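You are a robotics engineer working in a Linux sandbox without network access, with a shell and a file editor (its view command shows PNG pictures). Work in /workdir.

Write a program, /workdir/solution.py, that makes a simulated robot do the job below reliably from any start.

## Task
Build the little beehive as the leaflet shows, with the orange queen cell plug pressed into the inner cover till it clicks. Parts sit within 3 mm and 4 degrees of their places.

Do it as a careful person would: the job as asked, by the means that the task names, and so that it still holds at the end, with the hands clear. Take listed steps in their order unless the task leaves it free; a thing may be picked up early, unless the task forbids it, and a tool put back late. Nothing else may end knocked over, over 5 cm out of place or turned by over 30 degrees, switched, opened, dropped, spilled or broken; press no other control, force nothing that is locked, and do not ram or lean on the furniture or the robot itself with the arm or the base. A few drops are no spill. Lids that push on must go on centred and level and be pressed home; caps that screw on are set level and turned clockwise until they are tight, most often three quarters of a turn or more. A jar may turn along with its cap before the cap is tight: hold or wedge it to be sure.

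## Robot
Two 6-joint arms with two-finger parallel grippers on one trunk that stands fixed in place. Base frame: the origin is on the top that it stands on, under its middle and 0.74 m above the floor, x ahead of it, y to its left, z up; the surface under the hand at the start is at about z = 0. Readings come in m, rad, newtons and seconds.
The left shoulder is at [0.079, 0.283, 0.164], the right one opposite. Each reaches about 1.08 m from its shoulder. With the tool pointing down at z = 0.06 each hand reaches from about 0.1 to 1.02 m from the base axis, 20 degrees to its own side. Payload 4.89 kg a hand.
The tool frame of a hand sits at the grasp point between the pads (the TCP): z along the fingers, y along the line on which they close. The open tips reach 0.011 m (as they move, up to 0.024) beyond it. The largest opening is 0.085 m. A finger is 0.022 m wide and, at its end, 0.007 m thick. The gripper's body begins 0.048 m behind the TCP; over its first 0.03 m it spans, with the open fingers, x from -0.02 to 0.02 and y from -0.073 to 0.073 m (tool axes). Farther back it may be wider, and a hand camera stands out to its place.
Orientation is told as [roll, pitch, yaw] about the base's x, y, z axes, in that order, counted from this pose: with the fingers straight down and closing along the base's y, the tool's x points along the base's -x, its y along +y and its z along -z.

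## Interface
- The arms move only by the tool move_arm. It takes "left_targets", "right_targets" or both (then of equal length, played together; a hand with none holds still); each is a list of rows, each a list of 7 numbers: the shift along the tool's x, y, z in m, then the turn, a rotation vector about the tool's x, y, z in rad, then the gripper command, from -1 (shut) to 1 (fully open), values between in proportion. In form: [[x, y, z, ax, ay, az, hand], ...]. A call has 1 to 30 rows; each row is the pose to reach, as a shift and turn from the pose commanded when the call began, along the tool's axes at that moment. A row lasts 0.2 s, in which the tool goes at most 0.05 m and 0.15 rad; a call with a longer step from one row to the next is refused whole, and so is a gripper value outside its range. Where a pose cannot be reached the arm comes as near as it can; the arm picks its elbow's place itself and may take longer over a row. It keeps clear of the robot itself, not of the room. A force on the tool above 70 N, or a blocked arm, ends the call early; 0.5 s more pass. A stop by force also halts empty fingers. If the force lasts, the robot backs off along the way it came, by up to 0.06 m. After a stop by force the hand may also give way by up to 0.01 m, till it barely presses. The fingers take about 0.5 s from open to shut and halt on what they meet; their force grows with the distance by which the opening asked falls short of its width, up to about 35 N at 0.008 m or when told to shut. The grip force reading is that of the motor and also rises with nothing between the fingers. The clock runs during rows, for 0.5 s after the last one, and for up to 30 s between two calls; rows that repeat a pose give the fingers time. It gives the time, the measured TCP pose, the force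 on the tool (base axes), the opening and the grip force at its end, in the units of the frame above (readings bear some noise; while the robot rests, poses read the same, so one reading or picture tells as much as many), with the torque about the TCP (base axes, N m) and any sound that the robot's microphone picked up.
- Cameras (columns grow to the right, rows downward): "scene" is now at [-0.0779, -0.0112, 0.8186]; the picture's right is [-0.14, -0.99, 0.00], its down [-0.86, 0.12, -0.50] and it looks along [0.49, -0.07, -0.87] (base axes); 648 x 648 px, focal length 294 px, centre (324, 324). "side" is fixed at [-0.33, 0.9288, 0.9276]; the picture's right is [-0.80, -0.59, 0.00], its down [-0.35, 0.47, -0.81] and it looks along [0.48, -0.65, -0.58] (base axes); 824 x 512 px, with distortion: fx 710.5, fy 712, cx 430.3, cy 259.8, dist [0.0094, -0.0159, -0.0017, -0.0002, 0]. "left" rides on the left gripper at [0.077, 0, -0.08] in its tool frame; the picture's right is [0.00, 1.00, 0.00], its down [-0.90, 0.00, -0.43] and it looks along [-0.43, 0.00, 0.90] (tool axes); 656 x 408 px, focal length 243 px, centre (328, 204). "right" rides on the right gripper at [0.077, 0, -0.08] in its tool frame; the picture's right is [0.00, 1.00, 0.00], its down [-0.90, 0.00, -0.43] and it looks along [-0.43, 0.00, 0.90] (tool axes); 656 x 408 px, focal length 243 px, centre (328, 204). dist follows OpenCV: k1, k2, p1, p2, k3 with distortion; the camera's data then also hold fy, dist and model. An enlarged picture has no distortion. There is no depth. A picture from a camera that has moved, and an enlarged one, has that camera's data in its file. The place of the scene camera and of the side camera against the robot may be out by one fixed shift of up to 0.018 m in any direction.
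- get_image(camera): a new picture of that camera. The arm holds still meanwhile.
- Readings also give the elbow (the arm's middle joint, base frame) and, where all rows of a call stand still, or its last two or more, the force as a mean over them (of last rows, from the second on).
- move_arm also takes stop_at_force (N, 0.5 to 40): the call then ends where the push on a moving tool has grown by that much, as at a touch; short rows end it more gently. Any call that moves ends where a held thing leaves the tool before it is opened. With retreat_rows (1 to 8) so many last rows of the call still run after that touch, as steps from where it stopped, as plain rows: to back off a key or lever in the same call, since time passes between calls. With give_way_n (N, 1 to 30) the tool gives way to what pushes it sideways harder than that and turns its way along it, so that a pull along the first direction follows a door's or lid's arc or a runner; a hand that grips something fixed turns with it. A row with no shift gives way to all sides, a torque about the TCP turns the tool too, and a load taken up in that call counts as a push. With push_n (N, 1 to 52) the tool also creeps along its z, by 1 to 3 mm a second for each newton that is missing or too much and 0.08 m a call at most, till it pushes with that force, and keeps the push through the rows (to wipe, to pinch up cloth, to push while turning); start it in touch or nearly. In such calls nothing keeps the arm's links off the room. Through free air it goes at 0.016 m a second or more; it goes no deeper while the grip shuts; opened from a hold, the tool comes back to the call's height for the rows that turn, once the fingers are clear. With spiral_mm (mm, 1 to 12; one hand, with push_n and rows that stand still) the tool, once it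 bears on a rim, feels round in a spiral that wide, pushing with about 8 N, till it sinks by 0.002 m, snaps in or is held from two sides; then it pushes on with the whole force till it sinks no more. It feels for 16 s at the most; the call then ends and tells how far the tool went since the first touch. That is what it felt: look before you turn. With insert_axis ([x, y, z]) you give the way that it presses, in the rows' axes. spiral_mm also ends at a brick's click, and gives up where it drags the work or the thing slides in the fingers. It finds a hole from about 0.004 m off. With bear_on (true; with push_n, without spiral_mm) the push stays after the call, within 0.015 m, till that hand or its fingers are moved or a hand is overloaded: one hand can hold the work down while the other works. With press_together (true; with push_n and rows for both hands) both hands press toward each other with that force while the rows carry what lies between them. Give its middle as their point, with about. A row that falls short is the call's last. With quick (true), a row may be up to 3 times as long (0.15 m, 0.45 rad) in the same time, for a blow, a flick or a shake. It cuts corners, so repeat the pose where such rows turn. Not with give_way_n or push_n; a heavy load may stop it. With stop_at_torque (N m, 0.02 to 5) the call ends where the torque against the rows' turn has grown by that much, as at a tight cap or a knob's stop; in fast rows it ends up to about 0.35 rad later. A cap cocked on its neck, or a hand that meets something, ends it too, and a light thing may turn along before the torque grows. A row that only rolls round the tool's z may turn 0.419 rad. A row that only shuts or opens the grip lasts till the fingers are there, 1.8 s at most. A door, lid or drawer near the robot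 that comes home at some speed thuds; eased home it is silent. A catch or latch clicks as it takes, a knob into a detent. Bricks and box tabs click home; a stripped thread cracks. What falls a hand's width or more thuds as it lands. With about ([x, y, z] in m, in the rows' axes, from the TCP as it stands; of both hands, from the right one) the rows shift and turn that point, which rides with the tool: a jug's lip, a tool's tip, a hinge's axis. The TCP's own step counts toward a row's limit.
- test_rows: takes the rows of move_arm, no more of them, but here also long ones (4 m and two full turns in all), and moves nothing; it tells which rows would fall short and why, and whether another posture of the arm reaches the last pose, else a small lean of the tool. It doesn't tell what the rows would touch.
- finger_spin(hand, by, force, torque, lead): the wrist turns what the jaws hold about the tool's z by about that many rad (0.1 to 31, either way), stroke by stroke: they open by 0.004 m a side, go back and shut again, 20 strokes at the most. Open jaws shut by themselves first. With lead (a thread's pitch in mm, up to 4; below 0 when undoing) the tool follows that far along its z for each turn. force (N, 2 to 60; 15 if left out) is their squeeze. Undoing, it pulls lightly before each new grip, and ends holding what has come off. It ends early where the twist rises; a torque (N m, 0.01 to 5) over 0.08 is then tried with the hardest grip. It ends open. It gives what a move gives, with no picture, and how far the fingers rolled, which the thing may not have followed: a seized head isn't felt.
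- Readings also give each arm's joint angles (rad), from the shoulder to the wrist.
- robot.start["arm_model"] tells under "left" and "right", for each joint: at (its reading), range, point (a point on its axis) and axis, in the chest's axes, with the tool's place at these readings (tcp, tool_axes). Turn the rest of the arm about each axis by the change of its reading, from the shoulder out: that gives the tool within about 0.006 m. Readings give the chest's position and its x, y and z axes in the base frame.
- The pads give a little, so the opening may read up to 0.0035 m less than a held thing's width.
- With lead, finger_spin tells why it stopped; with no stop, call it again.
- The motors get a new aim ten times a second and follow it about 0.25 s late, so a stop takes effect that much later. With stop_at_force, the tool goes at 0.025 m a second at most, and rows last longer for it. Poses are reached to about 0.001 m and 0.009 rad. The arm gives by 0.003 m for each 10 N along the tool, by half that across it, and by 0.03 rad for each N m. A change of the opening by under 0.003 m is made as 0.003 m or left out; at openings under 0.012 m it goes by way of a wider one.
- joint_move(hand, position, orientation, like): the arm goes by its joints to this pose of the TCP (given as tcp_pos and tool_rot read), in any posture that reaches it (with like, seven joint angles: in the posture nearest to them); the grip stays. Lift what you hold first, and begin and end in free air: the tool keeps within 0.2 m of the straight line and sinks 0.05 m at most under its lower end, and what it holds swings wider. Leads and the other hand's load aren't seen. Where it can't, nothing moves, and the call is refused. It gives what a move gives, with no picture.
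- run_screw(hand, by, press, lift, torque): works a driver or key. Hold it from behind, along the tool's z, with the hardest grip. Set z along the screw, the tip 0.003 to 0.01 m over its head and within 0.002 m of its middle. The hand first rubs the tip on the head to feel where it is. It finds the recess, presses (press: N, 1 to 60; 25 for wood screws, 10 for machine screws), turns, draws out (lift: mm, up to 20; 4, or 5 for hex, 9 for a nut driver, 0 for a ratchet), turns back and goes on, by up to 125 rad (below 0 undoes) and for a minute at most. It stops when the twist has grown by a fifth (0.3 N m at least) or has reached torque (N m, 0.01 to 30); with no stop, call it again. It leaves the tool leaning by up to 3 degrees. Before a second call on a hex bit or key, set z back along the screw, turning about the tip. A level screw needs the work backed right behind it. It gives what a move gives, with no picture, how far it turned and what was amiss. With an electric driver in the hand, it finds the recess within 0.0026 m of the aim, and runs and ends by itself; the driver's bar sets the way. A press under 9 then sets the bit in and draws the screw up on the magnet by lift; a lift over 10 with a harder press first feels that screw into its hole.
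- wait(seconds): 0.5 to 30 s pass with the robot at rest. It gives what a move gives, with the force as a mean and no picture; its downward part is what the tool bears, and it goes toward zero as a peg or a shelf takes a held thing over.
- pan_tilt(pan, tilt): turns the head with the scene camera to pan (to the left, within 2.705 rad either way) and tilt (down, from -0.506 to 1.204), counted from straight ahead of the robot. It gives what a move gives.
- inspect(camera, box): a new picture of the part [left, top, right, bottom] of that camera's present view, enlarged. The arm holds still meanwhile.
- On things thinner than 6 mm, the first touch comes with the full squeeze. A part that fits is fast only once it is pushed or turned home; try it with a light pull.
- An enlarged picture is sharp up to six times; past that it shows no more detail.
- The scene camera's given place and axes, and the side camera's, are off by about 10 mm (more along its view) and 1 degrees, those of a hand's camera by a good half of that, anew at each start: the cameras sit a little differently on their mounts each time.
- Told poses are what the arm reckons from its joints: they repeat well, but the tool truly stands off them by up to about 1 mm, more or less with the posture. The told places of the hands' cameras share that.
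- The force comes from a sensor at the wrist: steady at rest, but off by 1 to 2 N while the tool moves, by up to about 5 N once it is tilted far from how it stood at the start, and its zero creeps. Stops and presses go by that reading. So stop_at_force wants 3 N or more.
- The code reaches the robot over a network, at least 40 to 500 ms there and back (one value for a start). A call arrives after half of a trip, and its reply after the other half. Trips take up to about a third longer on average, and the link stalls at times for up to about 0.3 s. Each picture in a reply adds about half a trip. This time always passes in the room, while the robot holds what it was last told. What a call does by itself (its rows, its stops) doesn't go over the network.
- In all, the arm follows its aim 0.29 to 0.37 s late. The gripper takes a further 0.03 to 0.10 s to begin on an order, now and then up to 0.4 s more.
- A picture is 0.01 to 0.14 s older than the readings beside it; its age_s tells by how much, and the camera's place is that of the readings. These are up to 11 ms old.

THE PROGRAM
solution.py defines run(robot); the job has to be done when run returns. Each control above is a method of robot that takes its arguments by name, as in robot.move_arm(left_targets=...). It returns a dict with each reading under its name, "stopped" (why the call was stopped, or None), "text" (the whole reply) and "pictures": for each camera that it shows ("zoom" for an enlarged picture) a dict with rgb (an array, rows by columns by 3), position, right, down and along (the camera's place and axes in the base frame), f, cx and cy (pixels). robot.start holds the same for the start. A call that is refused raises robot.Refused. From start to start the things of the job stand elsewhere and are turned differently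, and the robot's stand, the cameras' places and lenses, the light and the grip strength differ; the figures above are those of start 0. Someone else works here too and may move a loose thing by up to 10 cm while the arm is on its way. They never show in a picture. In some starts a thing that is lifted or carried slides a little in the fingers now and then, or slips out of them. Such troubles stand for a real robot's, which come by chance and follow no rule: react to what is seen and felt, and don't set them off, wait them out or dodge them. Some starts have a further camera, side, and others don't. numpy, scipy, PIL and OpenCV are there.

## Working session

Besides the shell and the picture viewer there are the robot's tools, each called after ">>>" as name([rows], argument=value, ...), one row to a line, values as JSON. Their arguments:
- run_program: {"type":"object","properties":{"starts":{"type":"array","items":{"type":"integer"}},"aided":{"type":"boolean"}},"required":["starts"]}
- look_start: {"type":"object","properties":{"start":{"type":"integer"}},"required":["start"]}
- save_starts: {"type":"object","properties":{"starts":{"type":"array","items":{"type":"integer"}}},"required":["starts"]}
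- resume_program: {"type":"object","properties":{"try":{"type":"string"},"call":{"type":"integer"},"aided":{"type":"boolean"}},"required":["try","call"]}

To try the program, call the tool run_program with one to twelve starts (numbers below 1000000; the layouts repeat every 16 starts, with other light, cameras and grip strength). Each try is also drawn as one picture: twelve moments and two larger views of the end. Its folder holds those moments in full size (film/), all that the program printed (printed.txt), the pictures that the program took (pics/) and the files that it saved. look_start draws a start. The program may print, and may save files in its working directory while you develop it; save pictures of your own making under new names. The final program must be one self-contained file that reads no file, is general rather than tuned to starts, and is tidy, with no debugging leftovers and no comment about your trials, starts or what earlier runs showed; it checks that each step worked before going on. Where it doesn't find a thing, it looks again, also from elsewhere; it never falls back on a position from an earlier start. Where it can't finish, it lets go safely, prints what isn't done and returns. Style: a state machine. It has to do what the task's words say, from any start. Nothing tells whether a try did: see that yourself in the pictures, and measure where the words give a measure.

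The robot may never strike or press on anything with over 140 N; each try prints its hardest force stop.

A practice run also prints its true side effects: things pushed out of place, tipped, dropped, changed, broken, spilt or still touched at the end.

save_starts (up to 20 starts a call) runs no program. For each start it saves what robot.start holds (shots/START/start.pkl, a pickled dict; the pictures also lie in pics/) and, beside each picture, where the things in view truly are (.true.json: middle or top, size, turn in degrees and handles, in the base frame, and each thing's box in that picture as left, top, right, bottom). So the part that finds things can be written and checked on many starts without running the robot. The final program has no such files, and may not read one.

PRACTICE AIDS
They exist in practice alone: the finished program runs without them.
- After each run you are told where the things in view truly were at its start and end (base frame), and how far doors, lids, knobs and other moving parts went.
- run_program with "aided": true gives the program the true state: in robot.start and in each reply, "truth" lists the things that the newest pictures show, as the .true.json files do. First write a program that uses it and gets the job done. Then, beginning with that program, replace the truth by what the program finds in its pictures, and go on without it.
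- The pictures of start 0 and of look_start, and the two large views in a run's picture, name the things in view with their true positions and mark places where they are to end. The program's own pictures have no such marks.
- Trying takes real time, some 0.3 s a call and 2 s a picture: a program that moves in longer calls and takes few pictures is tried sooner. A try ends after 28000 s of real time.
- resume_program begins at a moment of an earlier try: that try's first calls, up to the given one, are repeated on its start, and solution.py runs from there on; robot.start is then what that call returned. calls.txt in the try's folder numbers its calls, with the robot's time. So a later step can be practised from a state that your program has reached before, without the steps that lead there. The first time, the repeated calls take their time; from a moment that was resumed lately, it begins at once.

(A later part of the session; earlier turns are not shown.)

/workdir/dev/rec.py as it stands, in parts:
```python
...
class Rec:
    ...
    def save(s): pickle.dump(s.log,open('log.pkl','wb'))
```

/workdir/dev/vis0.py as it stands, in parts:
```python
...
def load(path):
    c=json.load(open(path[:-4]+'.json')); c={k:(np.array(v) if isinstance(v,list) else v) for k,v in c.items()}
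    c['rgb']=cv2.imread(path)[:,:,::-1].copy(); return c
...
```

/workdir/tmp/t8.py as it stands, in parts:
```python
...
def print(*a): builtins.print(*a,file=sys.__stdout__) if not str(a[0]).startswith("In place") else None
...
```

>>> run_program(starts=[200,201,202,203,204,205,206,207,208,209,210,211], aided=false)

```text
start 200: the program ran to its end; ended at 705 s after 368 calls; force stops 0; side effects: none; picture: runs/039_start200/film.png
truly, at the start (base frame, m): hive floor middle [0.421, -0.133, 0.068], turned -91.0 degrees; blue side board middle [0.136, 0.041, 0.069], turned -78.0 degrees; blue side board middle [0.179, 0.05, 0.069], turned -78.0 degrees; yellow entrance board middle [0.222, 0.059, 0.069], turned -78.0 degrees; white vent board middle [0.265, 0.068, 0.069], turned -78.0 degrees; wax frame middle [0.292, -0.389, 0.058], turned -112.0 degrees; wax frame middle [0.276, -0.432, 0.058], turned -112.0 degrees; wax frame middle [0.259, -0.474, 0.058], turned -112.0 degrees; fondant feeder middle [0.127, -0.563, 0.05], turned -106.0 degrees; inner cover middle [0.436, 0.157, 0.014], turned -93.0 degrees; hive roof middle [0.522, -0.402, 0.034], turned 8.0 degrees; queen cell plug middle [0.288, -0.294, 0.008], turned 103.0 degrees; beehive leaflet middle [0.713, 0.114, 0.133], turned -89.0 degrees; hand brush middle [0.74, -0.57, 0.039], turned -82.0 degrees
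truly, at the end (base frame, m): hive floor middle [0.421, -0.133, 0.068], turned -91.0 degrees; blue side board middle [0.434, -0.23, 0.075], turned -1.0 degrees; blue side board middle [0.438, -0.036, 0.075], turned -1.0 degrees; yellow entrance board middle [0.369, -0.132, 0.075], turned -91.0 degrees; white vent board middle [0.503, -0.134, 0.075], turned -91.0 degrees; wax frame middle [0.437, -0.073, 0.076], turned -91.0 degrees; wax frame middle [0.436, -0.113, 0.076], turned -91.0 degrees; wax frame middle [0.436, -0.153, 0.076], turned -91.0 degrees; fondant feeder middle [0.434, -0.193, 0.076], turned -91.0 degrees; inner cover middle [0.436, -0.133, 0.144], turned -91.0 degrees; hive roof middle [0.437, -0.133, 0.154], turned -91.0 degrees; queen cell plug middle [0.437, -0.093, 0.133], turned 16.0 degrees
In place: white vent board
In place: left blue side board
In place: right blue side board
In place: yellow entrance board
In place: first wax frame
In place: second wax frame
In place: third wax frame
In place: fondant feeder
In place: inner cover
In place: queen cell plug
Setback: the fingers did not close on the roof
In place: roof
The hive is built.

start 201: the program ran to its end; ended at 723 s after 399 calls; force stops 0; side effects: none; picture: runs/039_start201/film.png
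truly, at the start (base frame, m): hive floor middle [0.414, -0.035, 0.068], turned -178.0 degrees; blue side board middle [0.178, 0.187, 0.069], turned -58.0 degrees; blue side board middle [0.216, 0.21, 0.069], turned -58.0 degrees; yellow entrance board middle [0.253, 0.233, 0.069], turned -58.0 degrees; white vent board middle [0.29, 0.256, 0.069], turned -58.0 degrees; wax frame middle [0.208, -0.145, 0.019], turned 87.0 degrees; wax frame middle [0.205, -0.17, 0.04], turned 87.0 degrees; wax frame middle [0.256, -0.245, 0.041], turned -81.0 degrees; fondant feeder middle [0.253, -0.416, 0.05], turned 106.0 degrees; inner cover middle [0.475, 0.313, 0.014], turned -98.0 degrees; hive roof middle [0.548, -0.346, 0.034], turned -64.0 degrees; queen cell plug middle [0.136, 0.018, 0.008], turned -174.0 degrees; beehive leaflet middle [0.687, 0.3, 0.133], turned -90.0 degrees; board rack middle [0.234, 0.221, 0.013], turned -58.0 degrees; cell block middle [0.226, -0.03, 0.017], turned -90.0 degrees; hand brush middle [0.74, -0.42, 0.039], turned -82.0 degrees
truly, at the end (base frame, m): hive floor middle [0.414, -0.035, 0.068], turned -178.0 degrees; blue side board middle [0.317, -0.052, 0.075], turned -88.0 degrees; blue side board middle [0.511, -0.048, 0.075], turned -89.0 degrees; yellow entrance board middle [0.412, 0.017, 0.075], turned 2.0 degrees; white vent board middle [0.416, -0.117, 0.075], turned 2.0 degrees; wax frame middle [0.395, -0.05, 0.076], turned -178.0 degrees; wax frame middle [0.434, -0.049, 0.076], turned -179.0 degrees; wax frame middle [0.474, -0.048, 0.076], turned -178.0 degrees; fondant feeder middle [0.354, -0.052, 0.076], turned -178.0 degrees; inner cover middle [0.415, -0.05, 0.144], turned -178.0 degrees; hive roof middle [0.414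, -0.049, 0.154], turned 1.0 degrees; queen cell plug middle [0.455, -0.049, 0.133], turned 40.0 degrees
In place: white vent board
In place: left blue side board
In place: right blue side board
In place: yellow entrance board
In place: first wax frame
In place: second wax frame
In place: third wax frame
In place: fondant feeder
In place: inner cover
In place: queen cell plug
In place: roof
The hive is built.

start 202: the program ran to its end; ended at 708 s after 368 calls; force stops 0; side effects: none; picture: runs/039_start202/film.png
truly, at the start (base frame, m): hive floor middle [0.403, -0.132, 0.068], turned 173.0 degrees; blue side board middle [0.122, 0.094, 0.069], turned -58.0 degrees; blue side board middle [0.16, 0.117, 0.069], turned -58.0 degrees; yellow entrance board middle [0.197, 0.14, 0.069], turned -58.0 degrees; white vent board middle [0.235, 0.163, 0.069], turned -58.0 degrees; wax frame middle [0.336, -0.323, 0.058], turned -92.0 degrees; wax frame middle [0.335, -0.369, 0.058], turned -92.0 degrees; wax frame middle [0.334, -0.415, 0.058], turned -92.0 degrees; fondant feeder middle [0.332, -0.533, 0.05], turned -42.0 degrees; inner cover middle [0.44, 0.238, 0.014], turned -122.0 degrees; hive roof middle [0.54, -0.425, 0.034], turned 87.0 degrees; queen cell plug middle [0.192, -0.192, 0.008], turned -26.0 degrees; beehive leaflet middle [0.717, 0.199, 0.133], turned -92.0 degrees; frame rack middle [0.335, -0.369, 0.011], turned -92.0 degrees; hand brush middle [0.74, -0.52, 0.039], turned -82.0 degrees
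truly, at the end (base frame, m): hive floor middle [0.403, -0.132, 0.068], turned 173.0 degrees; blue side board middle [0.304, -0.136, 0.075], turned -97.0 degrees; blue side board middle [0.497, -0.158, 0.075], turned -97.0 degrees; yellow entrance board middle [0.408, -0.081, 0.075], turned -7.0 degrees; white vent board middle [0.392, -0.213, 0.075], turned -7.0 degrees; wax frame middle [0.459, -0.153, 0.076], turned -7.0 degrees; wax frame middle [0.419, -0.15, 0.076], turned -7.0 degrees; wax frame middle [0.379, -0.145, 0.076], turned -7.0 degrees; fondant feeder middle [0.34, -0.139, 0.076], turned 173.0 degrees; inner cover middle [0.401, -0.147, 0.144], turned 173.0 degrees; hive roof middle [0.402, -0.147, 0.154], turned 173.0 degrees; queen cell plug middle [0.44, -0.151, 0.133], turned 11.0 degrees
In place: white vent board
In place: left blue side board
In place: right blue side board
In place: yellow entrance board
In place: first wax frame
In place: second wax frame
In place: third wax frame
In place: fondant feeder
In place: inner cover
In place: queen cell plug
Setback: the roof has slipped out of the right hand
In place: roof
The hive is built.

start 203: the program ran to its end; ended at 667 s after 351 calls; force stops 0; side effects: none; picture: runs/039_start203/film.png
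truly, at the start (base frame, m): hive floor middle [0.426, -0.196, 0.068], turned -78.0 degrees; blue side board middle [0.207, 0.097, 0.069], turned -106.0 degrees; blue side board middle [0.249, 0.085, 0.069], turned -106.0 degrees; yellow entrance board middle [0.291, 0.072, 0.069], turned -106.0 degrees; white vent board middle [0.333, 0.06, 0.069], turned -106.0 degrees; wax frame middle [0.303, -0.432, 0.058], turned -125.0 degrees; wax frame middle [0.277, -0.47, 0.058], turned -125.0 degrees; wax frame middle [0.251, -0.507, 0.058], turned -125.0 degrees; fondant feeder middle [0.2, -0.634, 0.05], turned -101.0 degrees; inner cover middle [0.484, 0.105, 0.014], turned -99.0 degrees; hive roof middle [0.528, -0.519, 0.034], turned -118.0 degrees; queen cell plug middle [0.242, -0.321, 0.008], turned 92.0 degrees; beehive leaflet middle [0.709, -0.053, 0.133], turned -87.0 degrees; hand brush middle [0.74, -0.62, 0.039], turned -82.0 degrees; board rack middle [0.27, 0.079, 0.013], turned -106.0 degrees
truly, at the end (base frame, m): hive floor middle [0.426, -0.196, 0.068], turned -78.0 degrees; blue side board middle [0.461, -0.288, 0.075], turned -168.0 degrees; blue side board middle [0.421, -0.098, 0.075], turned 12.0 degrees; yellow entrance board middle [0.376, -0.207, 0.075], turned -78.0 degrees; white vent board middle [0.506, -0.18, 0.075], turned -78.0 degrees; wax frame middle [0.429, -0.134, 0.076], turned -78.0 degrees; wax frame middle [0.438, -0.174, 0.076], turned -78.0 degrees; wax frame middle [0.445, -0.213, 0.076], turned -78.0 degrees; fondant feeder middle [0.453, -0.252, 0.076], turned -78.0 degrees; inner cover middle [0.442, -0.194, 0.144], turned -78.0 degrees; hive roof middle [0.442, -0.194, 0.154], turned 102.0 degrees; queen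 cell plug middle [0.434, -0.154, 0.133], turned 42.0 degrees
In place: white vent board
In place: left blue side board
In place: right blue side board
In place: yellow entrance board
In place: first wax frame
In place: second wax frame
In place: third wax frame
In place: fondant feeder
In place: inner cover
In place: queen cell plug
In place: roof
The hive is built.

start 204: the program ran to its end; ended at 678 s after 397 calls; force stops 0; side effects: none; picture: runs/039_start204/film.png
truly, at the start (base frame, m): hive floor middle [0.371, -0.128, 0.068], turned -81.0 degrees; blue side board middle [0.146, 0.084, 0.069], turned -53.0 degrees; blue side board middle [0.181, 0.111, 0.069], turned -53.0 degrees; yellow entrance board middle [0.216, 0.137, 0.069], turned -53.0 degrees; white vent board middle [0.251, 0.164, 0.069], turned -53.0 degrees; wax frame middle [0.244, -0.301, 0.058], turned -96.0 degrees; wax frame middle [0.239, -0.347, 0.058], turned -96.0 degrees; wax frame middle [0.233, -0.392, 0.058], turned -96.0 degrees; fondant feeder middle [0.175, -0.566, 0.05], turned 115.0 degrees; inner cover middle [0.429, 0.224, 0.014], turned 93.0 degrees; hive roof middle [0.448, -0.538, 0.034], turned 177.0 degrees; queen cell plug middle [0.053, -0.199, 0.008], turned -95.0 degrees; beehive leaflet middle [0.648, 0.039, 0.133], turned -89.0 degrees; frame rack middle [0.239, -0.347, 0.011], turned -96.0 degrees
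truly, at the end (base frame, m): hive floor middle [0.371, -0.128, 0.068], turned -81.0 degrees; blue side board middle [0.402, -0.221, 0.075], turned 9.0 degrees; blue side board middle [0.37, -0.03, 0.075], turned 9.0 degrees; yellow entrance board middle [0.32, -0.136, 0.075], turned -81.0 degrees; white vent board middle [0.452, -0.115, 0.075], turned -81.0 degrees; wax frame middle [0.377, -0.066, 0.076], turned -81.0 degrees; wax frame middle [0.383, -0.106, 0.076], turned 99.0 degrees; wax frame middle [0.388, -0.145, 0.076], turned -81.0 degrees; fondant feeder middle [0.395, -0.185, 0.076], turned 99.0 degrees; inner cover middle [0.385, -0.126, 0.144], turned -81.0 degrees; hive roof middle [0.387, -0.125, 0.154], turned -81.0 degrees; queen cell plug middle [0.379, -0.087, 0.133], turned 70.0 degrees
In place: white vent board
In place: left blue side board
In place: right blue side board
In place: yellow entrance board
In place: first wax frame
In place: second wax frame
In place: third wax frame
In place: fondant feeder
In place: inner cover
In place: queen cell plug
In place: roof
The hive is built.

start 205: the program ran to its end; ended at 556 s after 344 calls; force stops 0; side effects: none; picture: runs/039_start205/film.png
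truly, at the start (base frame, m): hive floor middle [0.42, 0.015, 0.068], turned -101.0 degrees; blue side board middle [0.138, 0.259, 0.069], turned -77.0 degrees; blue side board middle [0.181, 0.269, 0.069], turned -77.0 degrees; yellow entrance board middle [0.221, 0.279, 0.069], turned -77.0 degrees; white vent board middle [0.259, 0.287, 0.069], turned -77.0 degrees; wax frame middle [0.201, -0.131, 0.058], turned -83.0 degrees; wax frame middle [0.206, -0.177, 0.058], turned -83.0 degrees; wax frame middle [0.212, -0.223, 0.058], turned -83.0 degrees; fondant feeder middle [0.247, -0.437, 0.05], turned -166.0 degrees; inner cover middle [0.438, 0.288, 0.014], turned -81.0 degrees; hive roof middle [0.438, -0.272, 0.034], turned -78.0 degrees; queen cell plug middle [0.15, -0.301, 0.008], turned -110.0 degrees; board rack middle [0.194, 0.272, 0.013], turned -77.0 degrees; hand brush middle [0.69, -0.42, 0.039], turned -82.0 degrees; cell block middle [0.176, -0.03, 0.017], turned -90.0 degrees; beehive leaflet middle [0.656, 0.279, 0.133], turned -90.0 degrees
truly, at the end (base frame, m): hive floor middle [0.42, 0.015, 0.068], turned -101.0 degrees; blue side board middle [0.453, 0.107, 0.075], turned -11.0 degrees; blue side board middle [0.417, -0.083, 0.075], turned -11.0 degrees; yellow entrance board middle [0.368, 0.025, 0.075], turned -101.0 degrees; white vent board middle [0.501, 0.0, 0.075], turned -101.0 degrees; wax frame middle [0.431, -0.007, 0.076], turned -100.0 degrees; wax frame middle [0.438, 0.032, 0.076], turned -101.0 degrees; wax frame middle [0.445, 0.072, 0.076], turned -100.0 degrees; fondant feeder middle [0.423, -0.046, 0.076], turned 79.0 degrees; inner cover middle [0.435, 0.013, 0.144], turned -101.0 degrees; hive roof middle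 [0.436, 0.013, 0.154], turned 79.0 degrees; queen cell plug middle [0.442, 0.052, 0.133], turned 10.0 degrees
In place: white vent board
In place: left blue side board
In place: right blue side board
In place: yellow entrance board
In place: first wax frame
In place: second wax frame
In place: third wax frame
In place: fondant feeder
In place: inner cover
In place: queen cell plug
In place: roof
The hive is built.

start 206: the program ran to its end; ended at 641 s after 349 calls; force stops 0; side effects: none; picture: runs/039_start206/film.png
truly, at the start (base frame, m): hive floor middle [0.45, -0.002, 0.068], turned -162.0 degrees; blue side board middle [0.122, 0.156, 0.069], turned -110.0 degrees; blue side board middle [0.164, 0.141, 0.069], turned -110.0 degrees; yellow entrance board middle [0.205, 0.126, 0.069], turned -110.0 degrees; white vent board middle [0.246, 0.111, 0.069], turned -110.0 degrees; wax frame middle [0.323, -0.201, 0.058], turned -106.0 degrees; wax frame middle [0.31, -0.245, 0.058], turned -106.0 degrees; wax frame middle [0.298, -0.289, 0.058], turned -106.0 degrees; fondant feeder middle [0.279, -0.493, 0.05], turned -12.0 degrees; inner cover middle [0.479, 0.279, 0.014], turned -86.0 degrees; hive roof middle [0.549, -0.323, 0.034], turned -109.0 degrees; queen cell plug middle [0.149, -0.2, 0.008], turned -173.0 degrees; beehive leaflet middle [0.721, 0.271, 0.133], turned -91.0 degrees; frame rack middle [0.31, -0.245, 0.011], turned -106.0 degrees; hand brush middle [0.74, -0.42, 0.039], turned -82.0 degrees
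truly, at the end (base frame, m): hive floor middle [0.45, -0.002, 0.068], turned -162.0 degrees; blue side board middle [0.362, -0.046, 0.075], turned -72.0 degrees; blue side board middle [0.547, 0.012, 0.075], turned -73.0 degrees; yellow entrance board middle [0.435, 0.048, 0.075], turned 18.0 degrees; white vent board middle [0.476, -0.08, 0.075], turned 18.0 degrees; wax frame middle [0.475, -0.01, 0.076], turned 17.0 degrees; wax frame middle [0.513, 0.002, 0.076], turned 17.0 degrees; wax frame middle [0.436, -0.023, 0.076], turned 18.0 degrees; fondant feeder middle [0.398, -0.035, 0.076], turned -162.0 degrees; inner cover middle [0.455, -0.016, 0.144], turned -163.0 degrees; hive roof middle [0.455, -0.016, 0.154], turned -163.0 degrees; queen cell plug middle [0.493, -0.004, 0.133], turned 106.0 degrees; frame rack middle [0.31, -0.245, 0.011], turned -106.0 degrees
In place: white vent board
In place: left blue side board
In place: right blue side board
In place: yellow entrance board
In place: first wax frame
In place: second wax frame
In place: third wax frame
In place: fondant feeder
In place: inner cover
In place: queen cell plug
In place: roof
The hive is built.

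start 207: the program ran to its end; ended at 661 s after 341 calls; force stops 0; side effects: none; picture: runs/039_start207/film.png
truly, at the start (base frame, m): hive floor middle [0.457, -0.106, 0.068], turned 104.0 degrees; blue side board middle [0.187, 0.16, 0.069], turned -74.0 degrees; blue side board middle [0.229, 0.173, 0.069], turned -74.0 degrees; yellow entrance board middle [0.272, 0.185, 0.069], turned -74.0 degrees; white vent board middle [0.314, 0.198, 0.069], turned -74.0 degrees; wax frame middle [0.305, -0.314, 0.058], turned -98.0 degrees; wax frame middle [0.298, -0.36, 0.058], turned -98.0 degrees; wax frame middle [0.292, -0.405, 0.058], turned -98.0 degrees; fondant feeder middle [0.204, -0.57, 0.05], turned 61.0 degrees; inner cover middle [0.485, 0.247, 0.014], turned 96.0 degrees; hive roof middle [0.533, -0.494, 0.034], turned -176.0 degrees; queen cell plug middle [0.119, -0.201, 0.008], turned -101.0 degrees; beehive leaflet middle [0.725, 0.162, 0.133], turned -90.0 degrees; hand brush middle [0.74, -0.52, 0.039], turned -82.0 degrees; board rack middle [0.25, 0.179, 0.013], turned -74.0 degrees
truly, at the end (base frame, m): hive floor middle [0.457, -0.106, 0.068], turned 104.0 degrees; blue side board middle [0.419, -0.015, 0.075], turned 14.0 degrees; blue side board middle [0.465, -0.205, 0.075], turned 14.0 degrees; yellow entrance board middle [0.507, -0.094, 0.075], turned -76.0 degrees; white vent board middle [0.377, -0.126, 0.075], turned -77.0 degrees; wax frame middle [0.457, -0.168, 0.076], turned -77.0 degrees; wax frame middle [0.446, -0.13, 0.076], turned -76.0 degrees; wax frame middle [0.437, -0.091, 0.076], turned -77.0 degrees; fondant feeder middle [0.428, -0.052, 0.076], turned 104.0 degrees; inner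 cover middle [0.442, -0.11, 0.144], turned 103.0 degrees; hive roof middle [0.443, -0.11, 0.154], turned -76.0 degrees; queen cell plug middle [0.451, -0.149, 0.133], turned -30.0 degrees
In place: white vent board
In place: left blue side board
In place: right blue side board
In place: yellow entrance board
In place: first wax frame
In place: second wax frame
In place: third wax frame
In place: fondant feeder
In place: inner cover
In place: queen cell plug
In place: roof
The hive is built.

start 208: the program ran to its end; ended at 711 s after 413 calls; force stops 0; side effects: none; picture: runs/039_start208/film.png
truly, at the start (base frame, m): hive floor middle [0.403, 0.01, 0.068], turned 85.0 degrees; blue side board middle [0.204, 0.277, 0.069], turned -104.0 degrees; blue side board middle [0.247, 0.266, 0.069], turned -104.0 degrees; yellow entrance board middle [0.289, 0.256, 0.069], turned -104.0 degrees; white vent board middle [0.332, 0.245, 0.069], turned -104.0 degrees; wax frame middle [0.172, -0.138, 0.058], turned -111.0 degrees; wax frame middle [0.156, -0.181, 0.058], turned -111.0 degrees; wax frame middle [0.139, -0.224, 0.058], turned -111.0 degrees; fondant feeder middle [0.264, -0.376, 0.05], turned -128.0 degrees; inner cover middle [0.502, 0.266, 0.014], turned -91.0 degrees; hive roof middle [0.528, -0.237, 0.034], turned -174.0 degrees; queen cell plug middle [0.559, -0.102, 0.008], turned -126.0 degrees; beehive leaflet middle [0.708, 0.29, 0.133], turned -89.0 degrees; cell block middle [0.226, -0.03, 0.017], turned -90.0 degrees
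truly, at the end (base frame, m): hive floor middle [0.403, 0.01, 0.068], turned 85.0 degrees; blue side board middle [0.395, 0.107, 0.075], turned -5.0 degrees; blue side board middle [0.381, -0.086, 0.075], turned 175.0 degrees; yellow entrance board middle [0.454, 0.006, 0.075], turned 85.0 degrees; white vent board middle [0.321, 0.016, 0.075], turned 85.0 degrees; wax frame middle [0.386, -0.009, 0.076], turned -95.0 degrees; wax frame middle [0.383, -0.049, 0.076], turned -94.0 degrees; wax frame middle [0.389, 0.031, 0.076], turned -95.0 degrees; fondant feeder middle [0.393, 0.071, 0.076], turned 85.0 degrees; inner cover middle [0.388, 0.01, 0.144], turned 85.0 degrees; hive roof middle [0.387, 0.012, 0.154], turned -94.0 degrees; queen cell plug middle [0.385, -0.029, 0.133], turned -23.0 degrees
In place: white vent board
In place: left blue side board
In place: right blue side board
In place: yellow entrance board
In place: first wax frame
In place: second wax frame
In place: third wax frame
In place: fondant feeder
In place: inner cover
In place: queen cell plug
In place: roof
The hive is built.

start 209: the program ran to its end; ended at 662 s after 353 calls; force stops 0; side effects: none; picture: runs/039_start209/film.png
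truly, at the start (base frame, m): hive floor middle [0.418, 0.192, 0.068], turned -106.0 degrees; blue side board middle [0.233, 0.495, 0.069], turned -100.0 degrees; blue side board middle [0.276, 0.487, 0.069], turned -100.0 degrees; yellow entrance board middle [0.319, 0.479, 0.069], turned -100.0 degrees; white vent board middle [0.362, 0.471, 0.069], turned -100.0 degrees; wax frame middle [0.176, 0.022, 0.058], turned -82.0 degrees; wax frame middle [0.183, -0.023, 0.058], turned -82.0 degrees; wax frame middle [0.189, -0.069, 0.058], turned -82.0 degrees; fondant feeder middle [0.395, -0.224, 0.05], turned 29.0 degrees; inner cover middle [0.495, 0.456, 0.014], turned -89.0 degrees; hive roof middle [0.567, -0.122, 0.034], turned 84.0 degrees; queen cell plug middle [0.111, 0.175, 0.008], turned -99.0 degrees; board rack middle [0.298, 0.483, 0.013], turned -100.0 degrees; beehive leaflet middle [0.707, 0.495, 0.133], turned -85.0 degrees; cell block middle [0.226, 0.17, 0.017], turned -90.0 degrees; frame rack middle [0.183, -0.023, 0.011], turned -82.0 degrees
truly, at the end (base frame, m): hive floor middle [0.418, 0.192, 0.068], turned -106.0 degrees; blue side board middle [0.405, 0.094, 0.075], turned -16.0 degrees; blue side board middle [0.459, 0.281, 0.075], turned 164.0 degrees; yellow entrance board middle [0.367, 0.206, 0.075], turned -106.0 degrees; white vent board middle [0.496, 0.17, 0.075], turned -106.0 degrees; wax frame middle [0.438, 0.207, 0.076], turned -106.0 degrees; wax frame middle [0.449, 0.245, 0.076], turned -106.0 degrees; wax frame middle [0.427, 0.168, 0.076], turned -106.0 degrees; fondant feeder middle [0.415, 0.131, 0.076], turned 74.0 degrees; inner cover middle [0.433, 0.188, 0.144], turned -106.0 degrees; hive roof middle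 [0.434, 0.188, 0.154], turned 74.0 degrees; queen cell plug middle [0.444, 0.226, 0.133], turned 50.0 degrees
In place: white vent board
In place: left blue side board
In place: right blue side board
In place: yellow entrance board
In place: first wax frame
In place: second wax frame
In place: third wax frame
In place: fondant feeder
In place: inner cover
In place: queen cell plug
In place: roof
The hive is built.

start 210: the program ran to its end; ended at 639 s after 389 calls; force stops 0; side effects: none; picture: runs/039_start210/film.png
truly, at the start (base frame, m): hive floor middle [0.389, 0.011, 0.068], turned -84.0 degrees; blue side board middle [0.213, 0.293, 0.069], turned -92.0 degrees; blue side board middle [0.257, 0.291, 0.069], turned -92.0 degrees; yellow entrance board middle [0.301, 0.289, 0.069], turned -92.0 degrees; white vent board middle [0.345, 0.287, 0.069], turned -92.0 degrees; wax frame middle [0.214, -0.199, 0.058], turned -96.0 degrees; wax frame middle [0.208, -0.244, 0.058], turned -96.0 degrees; wax frame middle [0.203, -0.29, 0.058], turned -96.0 degrees; fondant feeder middle [0.197, -0.42, 0.05], turned 167.0 degrees; inner cover middle [0.494, 0.328, 0.014], turned -97.0 degrees; hive roof middle [0.536, -0.285, 0.034], turned -109.0 degrees; queen cell plug middle [0.223, 0.108, 0.008], turned 127.0 degrees; beehive leaflet middle [0.701, 0.299, 0.133], turned -90.0 degrees; hand brush middle [0.74, -0.42, 0.039], turned -82.0 degrees; board rack middle [0.279, 0.29, 0.013], turned -92.0 degrees
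truly, at the end (base frame, m): hive floor middle [0.39, 0.011, 0.068], turned -84.0 degrees; blue side board middle [0.414, -0.084, 0.075], turned 6.0 degrees; blue side board middle [0.394, 0.109, 0.075], turned -175.0 degrees; yellow entrance board middle [0.338, 0.006, 0.075], turned 96.0 degrees; white vent board middle [0.471, 0.02, 0.075], turned 96.0 degrees; wax frame middle [0.398, 0.072, 0.076], turned -84.0 degrees; wax frame middle [0.402, 0.033, 0.076], turned 96.0 degrees; wax frame middle [0.407, -0.008, 0.076], turned -84.0 degrees; fondant feeder middle [0.411, -0.047, 0.076], turned 96.0 degrees; inner cover middle [0.404, 0.013, 0.144], turned -84.0 degrees; hive roof middle [0.403, 0.014, 0.154], turned -84.0 degrees; queen cell plug middle [0.4, 0.053, 0.133], turned 54.0 degrees
In place: white vent board
In place: left blue side board
In place: right blue side board
In place: yellow entrance board
In place: first wax frame
In place: second wax frame
In place: third wax frame
In place: fondant feeder
In place: inner cover
In place: queen cell plug
In place: roof
The hive is built.

start 211: the program ran to its end; ended at 631 s after 357 calls; force stops 0; side effects: none; picture: runs/039_start211/film.png
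truly, at the start (base frame, m): hive floor middle [0.425, -0.006, 0.068], turned -90.0 degrees; blue side board middle [0.175, 0.299, 0.069], turned -108.0 degrees; blue side board middle [0.216, 0.286, 0.069], turned -108.0 degrees; yellow entrance board middle [0.258, 0.272, 0.069], turned -108.0 degrees; white vent board middle [0.3, 0.258, 0.069], turned -108.0 degrees; wax frame middle [0.239, -0.201, 0.058], turned -110.0 degrees; wax frame middle [0.223, -0.245, 0.058], turned -110.0 degrees; wax frame middle [0.207, -0.288, 0.058], turned -110.0 degrees; fondant feeder middle [0.401, -0.334, 0.05], turned 20.0 degrees; inner cover middle [0.464, 0.293, 0.014], turned 73.0 degrees; hive roof middle [0.586, -0.287, 0.034], turned -89.0 degrees; queen cell plug middle [0.251, 0.038, 0.008], turned -68.0 degrees; board rack middle [0.237, 0.279, 0.013], turned -108.0 degrees; beehive leaflet middle [0.702, 0.285, 0.133], turned -89.0 degrees
truly, at the end (base frame, m): hive floor middle [0.426, -0.006, 0.068], turned -91.0 degrees; blue side board middle [0.441, -0.103, 0.075], turned -1.0 degrees; blue side board middle [0.443, 0.091, 0.075], turned 0.0 degrees; yellow entrance board middle [0.374, -0.005, 0.075], turned 89.0 degrees; white vent board middle [0.508, -0.006, 0.075], turned 89.0 degrees; wax frame middle [0.441, 0.055, 0.076], turned -90.0 degrees; wax frame middle [0.441, 0.015, 0.076], turned -91.0 degrees; wax frame middle [0.44, -0.025, 0.076], turned 90.0 degrees; fondant feeder middle [0.44, -0.066, 0.076], turned 90.0 degrees; inner cover middle [0.441, -0.006, 0.144], turned -91.0 degrees; hive roof middle [0.442, -0.008, 0.154], turned 89.0 degrees; queen cell plug middle [0.441, 0.034, 0.133], turned 20.0 degrees
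In place: white vent board
In place: left blue side board
In place: right blue side board
In place: yellow entrance board
In place: first wax frame
In place: second wax frame
In place: third wax frame
In place: fondant feeder
In place: inner cover
In place: queen cell plug
In place: roof
The hive is built.
```

```bash
cd /workdir && ls runs | tail -60 | tr '\n' ' ' && ls runs/039_start208 && cat dev/ev.py | head -80 && cat tmp/q38.py
```

```text
018_start170 018_start171 018_start172 018_start173 018_start174 018_start175 019_start165 020_start167 021_start170 022_start167 023_start169 024_start173 025_start174 026_start175 027_start173 028_start168 029_start147 030_start146 031_start141 032_start146 033_start149 034_start147 035_start149 036_start149 037_start176 037_start177 037_start178 037_start179 037_start180 037_start181 037_start182 037_start183 037_start184 037_start185 037_start186 037_start187 038_start188 038_start189 038_start190 038_start191 038_start192 038_start193 038_start194 038_start195 038_start196 038_start197 038_start198 038_start199 039_start200 039_start201 039_start202 039_start203 039_start204 039_start205 039_start206 039_start207 039_start208 039_start209 039_start210 039_start211 calls.txt
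film
film.png
pics
printed.txt
solution.py
# ev.py run_dir [tr|ev] [from step]: analysis of a recorded run against the truth
exec(open('/workdir/dev/lib.py').read())
class Run:
        s.path=path; s.L=pickle.load(open(path+'/log.pkl','rb')); d=pickle.load(open(path+'/events.pkl','rb')); s.EV,s.VS,s.TR=d['EV'],d['VS'],d['TR']
        s.cams={n:Camera(n,pic(s.L[0][2]['pictures'][n])) for n in('scene','left','right')}
    def setup(s,snap):
        for n,c in s.cams.items(): c.fix=snap['fix'][n].copy(); c.table_colour=snap['cast'][n]
        things=[Thing(k,w.copy()) for k,w in snap['things']]
        for t in things:
            if t.kind=='floor': t.shape=hive_shape(STEPS[:snap['done']])
        return things
    def view(s,i):
        name,told,body=s.VS[i]; c=list(s.L[i][2]['pictures'].values())[0]
        v=View(s.cams[name],pic(c),told,body.astype(float)); v.idx=i; return v
    def truth(s,idxs):
        T={}
        for i in idxs:
            tr=s.L[i][2].get('truth') or []
            if isinstance(tr,dict): tr=tr.get('things',tr)
            for t in tr: T[(t['name'],tuple(np.round(t['centre'],2)))]=t
        return list(T.values())
if __name__=='__main__':
    r=Run(sys.argv[1]); mode=sys.argv[2] if len(sys.argv)>2 else 'tr'; lo=int(sys.argv[3]) if len(sys.argv)>3 else 0; hi=int(sys.argv[4]) if len(sys.argv)>4 else 99
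    if mode=='tr':
        line='';last=None; normal='choose choose reach grasp lift carry align lower release check'.split()
        by=collections.defaultdict(list)
        for x in r.TR: by[x[1]].append(x)
        r.TR=[x for d in by for x in by[d] if len(sys.argv)>3 or len(by[d])>12+3*(d==9) or any('!!' in y[5] or y[4]>6 for y in by[d] if y[0]!='get_bearings')]
        for n,d,a,b,cpu,x in r.TR:
            if not lo<=d<=hi: continue
            if d!=last: print(line); line=f'[{d}]'; last=d
            line+=f' {n}:{a}'+(f'({cpu}s)' if cpu>1.5 else '')+(f'<{x.strip()}>' if x else '')
        print(line)
    else:
        for j,e in enumerate(r.EV):
            if not lo<=e['before']['done']<=hi: continue
            T=r.truth(e['views']); A=r.setup(e['before' if e.get('failed') else 'after']); B=r.setup(e['before'])
            cams=''.join(r.VS[i][0][0] for i in e['views'])
            if e['name']=='measure':
                k=e['k']; t=A[k]; V=[r.view(i) for i in e['views']]; ag=Agreement(t,V,[o for o in A if o is not t])
                print(j,e['at'],t.kind,cams,'FAILED' if e.get('failed') else '','err',against_truth(t,T),'was',np.round(against_truth(B[k],T),1) if T and against_truth(B[k],T) is not None else None,'e%.2f c%.2f s%.2f'%(ag.edges,ag.colours,ag.shown))
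            elif e['name']=='locate_hive' and mode=='all':
                t=[t for t in A if t.kind=='floor'][0]; print(j,e['at'],'hive',cams,'FAILED' if e.get('failed') else '',against_truth(Thing('floor',t.where),T))
            elif e['name']=='_take_stock':
                print(j,e['at'],'stock',cams,'cpu %.1f'%e['cpu'],collections.Counter(t.kind for t in A).total())
                if mode=='all':
                    V=[r.view(i) for i in e['views']]
                    for t in A:
                        if t.kind in RACKS or t.kind=='floor': continue
                        ag=Agreement(t,V,[o for o in A if o is not t]); print('    ',t.kind,against_truth(t,T),'e%.2f c%.2f s%.2f'%(ag.edges,ag.colours,ag.shown))
import pickle,glob,os,numpy as np
for p in sorted(glob.glob('runs/01[2-5]_*')+glob.glob('runs/018_*')+glob.glob('runs/03[78]_*')):
    if not os.path.exists(p+'/log.pkl'): continue
    L=pickle.load(open(p+'/log.pkl','rb')); last={}; out=[]; held=-99
    for i,(n,kw,r) in enumerate(L):
        if min(r.get('left_width',1),r.get('right_width',1))<0.035 and 'left_width' in r: touched=True
        tr=r.get('truth') or []
        if isinstance(tr,dict): tr=tr.get('things',tr)
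        for t in tr:
            if t['name'] in('blue side board','wax frame'): continue
            c=np.array(t['centre'])
            if t['name'] in last:
                j,c0,y0=last[t['name']]
                d=np.linalg.norm(c-c0)
                if d>0.012 and abs(c[2]-c0[2])<0.002 and c[2]<0.14 and t['tilt']<3 or d>0.012 and t['name']=='queen cell plug' and c[2]<0.01 and c0[2]<0.01: out.append('%s@%d-%d %.0fmm %.0fdeg'%(t['name'],j,i,d*1e3,t['yaw']-y0))
            last[t['name']]=(i,c,t['yaw'])
    if out: print(p[5:],out)
```

View /workdir/runs/039_start202/film.png

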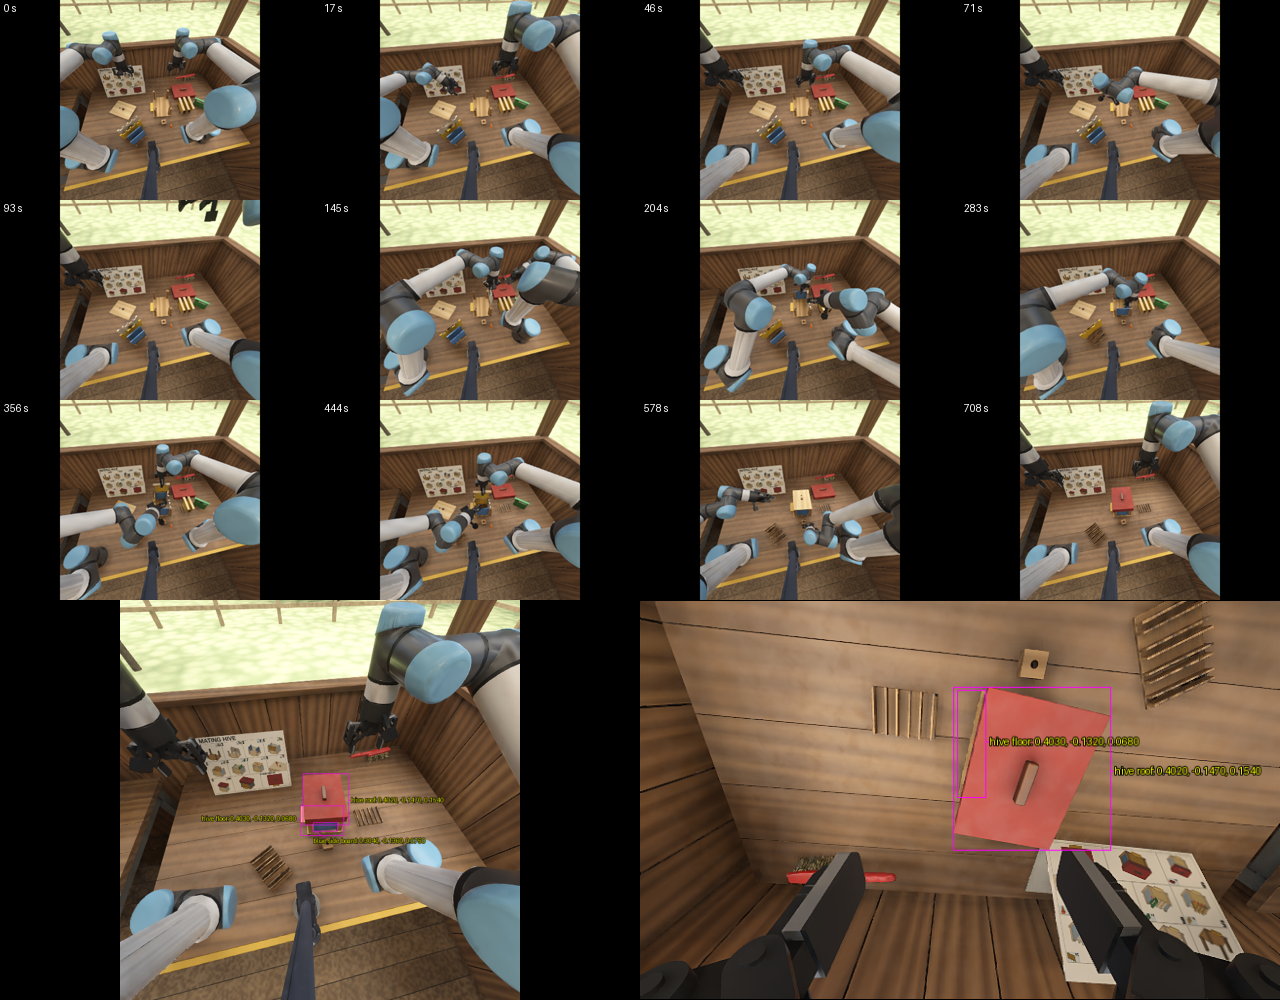

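```bash
cd /workdir && export OMP_NUM_THREADS=1 && cat > tmp/q42.py <<'EOF'
import pickle,glob,os,numpy as np,math
rows=[]
for p in sorted(glob.glob('runs/01[2-5]_*')+glob.glob('runs/018_*')+glob.glob('runs/03[78]_*')):
    if not os.path.exists(p+'/log.pkl'): continue
    L=pickle.load(open(p+'/log.pkl','rb')); last={}
    for i,(n,kw,r) in enumerate(L):
        tr=r.get('truth') or []
        if isinstance(tr,dict): tr=tr.get('things',tr)
        for t in tr: last[t['name']]=t
    if 'hive roof' not in last or abs(last['hive roof']['centre'][2]-0.154)>0.003: continue
    f=last['hive floor']; y=math.radians(f['yaw']); R=np.array([[math.cos(y),-math.sin(y)],[math.sin(y),math.cos(y)]])
    o=np.array(f['centre'][:2])+R@np.array([0,0.015])
    d=R.T@(np.array(last['hive roof']['centre'][:2])-o)*1e3
    a=(last['hive roof']['yaw']-f['yaw']+90)%180-90
    rows.append((p[5:],*np.round(d,1),round(np.linalg.norm(d),1),round(a,1)))
print(last['hive roof'],f)
for r in sorted(rows,key=lambda r:-r[3])[:16]: print(r)
D=np.array([r[1:] for r in rows]); print(len(D),D.mean(0),D.std(0))
EOF
python tmp/q42.py
```

```text
{'name': 'hive roof', 'centre': [0.452, -0.132, 0.154], 'size': [0.242, 0.182, 0.068], 'yaw': -92.0, 'tilt': 0, 'foot_top_z': [0.12, 0.188]} {'name': 'hive floor', 'centre': [0.438, -0.132, 0.068], 'size': [0.23, 0.2, 0.136], 'yaw': -92.0, 'tilt': 0, 'foot_top_z': [0.0, 0.136]}
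('015_start148', np.float64(1.5), np.float64(1.9), np.float64(2.4), 0.0)
('013_start115', np.float64(0.0), np.float64(2.0), np.float64(2.0), -1.0)
('038_start198', np.float64(-1.5), np.float64(-1.2), np.float64(1.9), 1.0)
('015_start151', np.float64(-1.6), np.float64(1.0), np.float64(1.8), 0.0)
('038_start188', np.float64(1.5), np.float64(1.0), np.float64(1.8), 0.0)
('012_start110', np.float64(1.5), np.float64(-0.8), np.float64(1.7), -1.0)
('013_start122', np.float64(1.0), np.float64(1.2), np.float64(1.6), 0.0)
('038_start197', np.float64(-1.3), np.float64(-0.7), np.float64(1.5), -1.0)
('012_start108', np.float64(-0.5), np.float64(1.3), np.float64(1.4), 0.0)
('014_start130', np.float64(-1.4), np.float64(0.2), np.float64(1.4), 0.0)
('014_start138', np.float64(-1.0), np.float64(1.0), np.float64(1.4), 0.0)
('015_start140', np.float64(-0.5), np.float64(1.3), np.float64(1.4), 0.0)
('038_start193', np.float64(0.3), np.float64(-1.4), np.float64(1.4), 0.0)
('038_start195', np.float64(1.0), np.float64(1.0), np.float64(1.4), 0.0)
('014_start136', np.float64(-1.3), np.float64(-0.0), np.float64(1.3), 0.0)
('037_start177', np.float64(-1.3), np.float64(0.2), np.float64(1.3), 0.0)
63 [-0.06031746  0.22539683  0.98412698 -0.06349206] [0.75876669 0.76800468 0.49190474 0.49993701]
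```

```bash
cd /workdir && tail -62 runs/039_start200/calls.txt | cut -c1-170; ls runs/039_start200/pics | tail -50 | tr '\n' ' '
```

```text
307 583.2 s inspect
308 587.3 s move_arm
309 589.7 s move_arm
310 591.7 s move_arm
311 594.7 s move_arm
312 595.9 s move_arm
313 597.6 s move_arm
314 599.6 s move_arm
315 603.8 s move_arm
316 607.2 s move_arm
317 608.5 s wait
318 608.9 s inspect
319 609.3 s inspect
320 609.8 s inspect
321 611.7 s move_arm
322 613.3 s move_arm
323 616.0 s move_arm
324 617.8 s move_arm
325 619.4 s move_arm
326 621.5 s move_arm
327 625.1 s move_arm
328 628.5 s move_arm
329 629.8 s wait
330 630.1 s inspect
331 630.6 s inspect
332 633.0 s move_arm
333 634.3 s wait
334 634.6 s inspect
335 637.1 s move_arm
336 638.5 s wait
337 638.8 s inspect
338 644.7 s move_arm
339 647.9 s move_arm
340 651.1 s move_arm
341 654.5 s move_arm
342 655.8 s wait
343 656.1 s inspect
344 656.5 s inspect
345 657.0 s inspect
346 658.9 s move_arm
347 660.5 s move_arm
348 663.2 s move_arm
349 664.8 s move_arm
350 667.8 s move_arm
351 671.1 s move_arm
352 674.5 s move_arm
353 677.9 s move_arm
354 680.2 s move_arm
355 681.5 s wait
356 681.8 s inspect
357 682.4 s inspect
358 682.8 s get_image
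359 684.8 s move_arm
360 689.3 s move_arm
361 691.0 s move_arm
362 693.2 s move_arm
363 694.5 s wait
364 694.9 s inspect
365 695.3 s inspect
366 695.8 s inspect
367 701.0 s move_arm
368 704.6 s move_arm
328_zoom.json 328_zoom.png 329_zoom.json 329_zoom.png 330_zoom.json 330_zoom.png 339_zoom.json 339_zoom.png 340_zoom.json 340_zoom.png 341_zoom.json 341_zoom.png 348_zoom.json 348_zoom.png 349_zoom.json 349_zoom.png 350_zoom.json 350_zoom.png 362_zoom.json 362_zoom.png 363_zoom.json 363_zoom.png 364_zoom.json 364_zoom.png 374_zoom.json 374_zoom.png 375_zoom.json 375_zoom.png 378_zoom.json 378_zoom.png 382_zoom.json 382_zoom.png 388_zoom.json 388_zoom.png 389_zoom.json 389_zoom.png 390_zoom.json 390_zoom.png 402_zoom.json 402_zoom.png 403_zoom.json 403_zoom.png 404_right.json 404_right.png 410_zoom.json 410_zoom.png 411_zoom.json 411_zoom.png 412_zoom.json 412_zoom.png 
```

```bash
cd /workdir && python - <<'EOF'
from PIL import Image
names=['362','363','364','374','375','378','382','388','389']
W=Image.new('RGB',(1260,1050))
for i,n in enumerate(names):
    im=Image.open(f'runs/039_start200/pics/{n}_zoom.png'); im.thumbnail((420,350)); W.paste(im,((i%3)*420,(i//3)*350))
W.save('tmp/a.png')
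EOF
```

```text
(no output)
```

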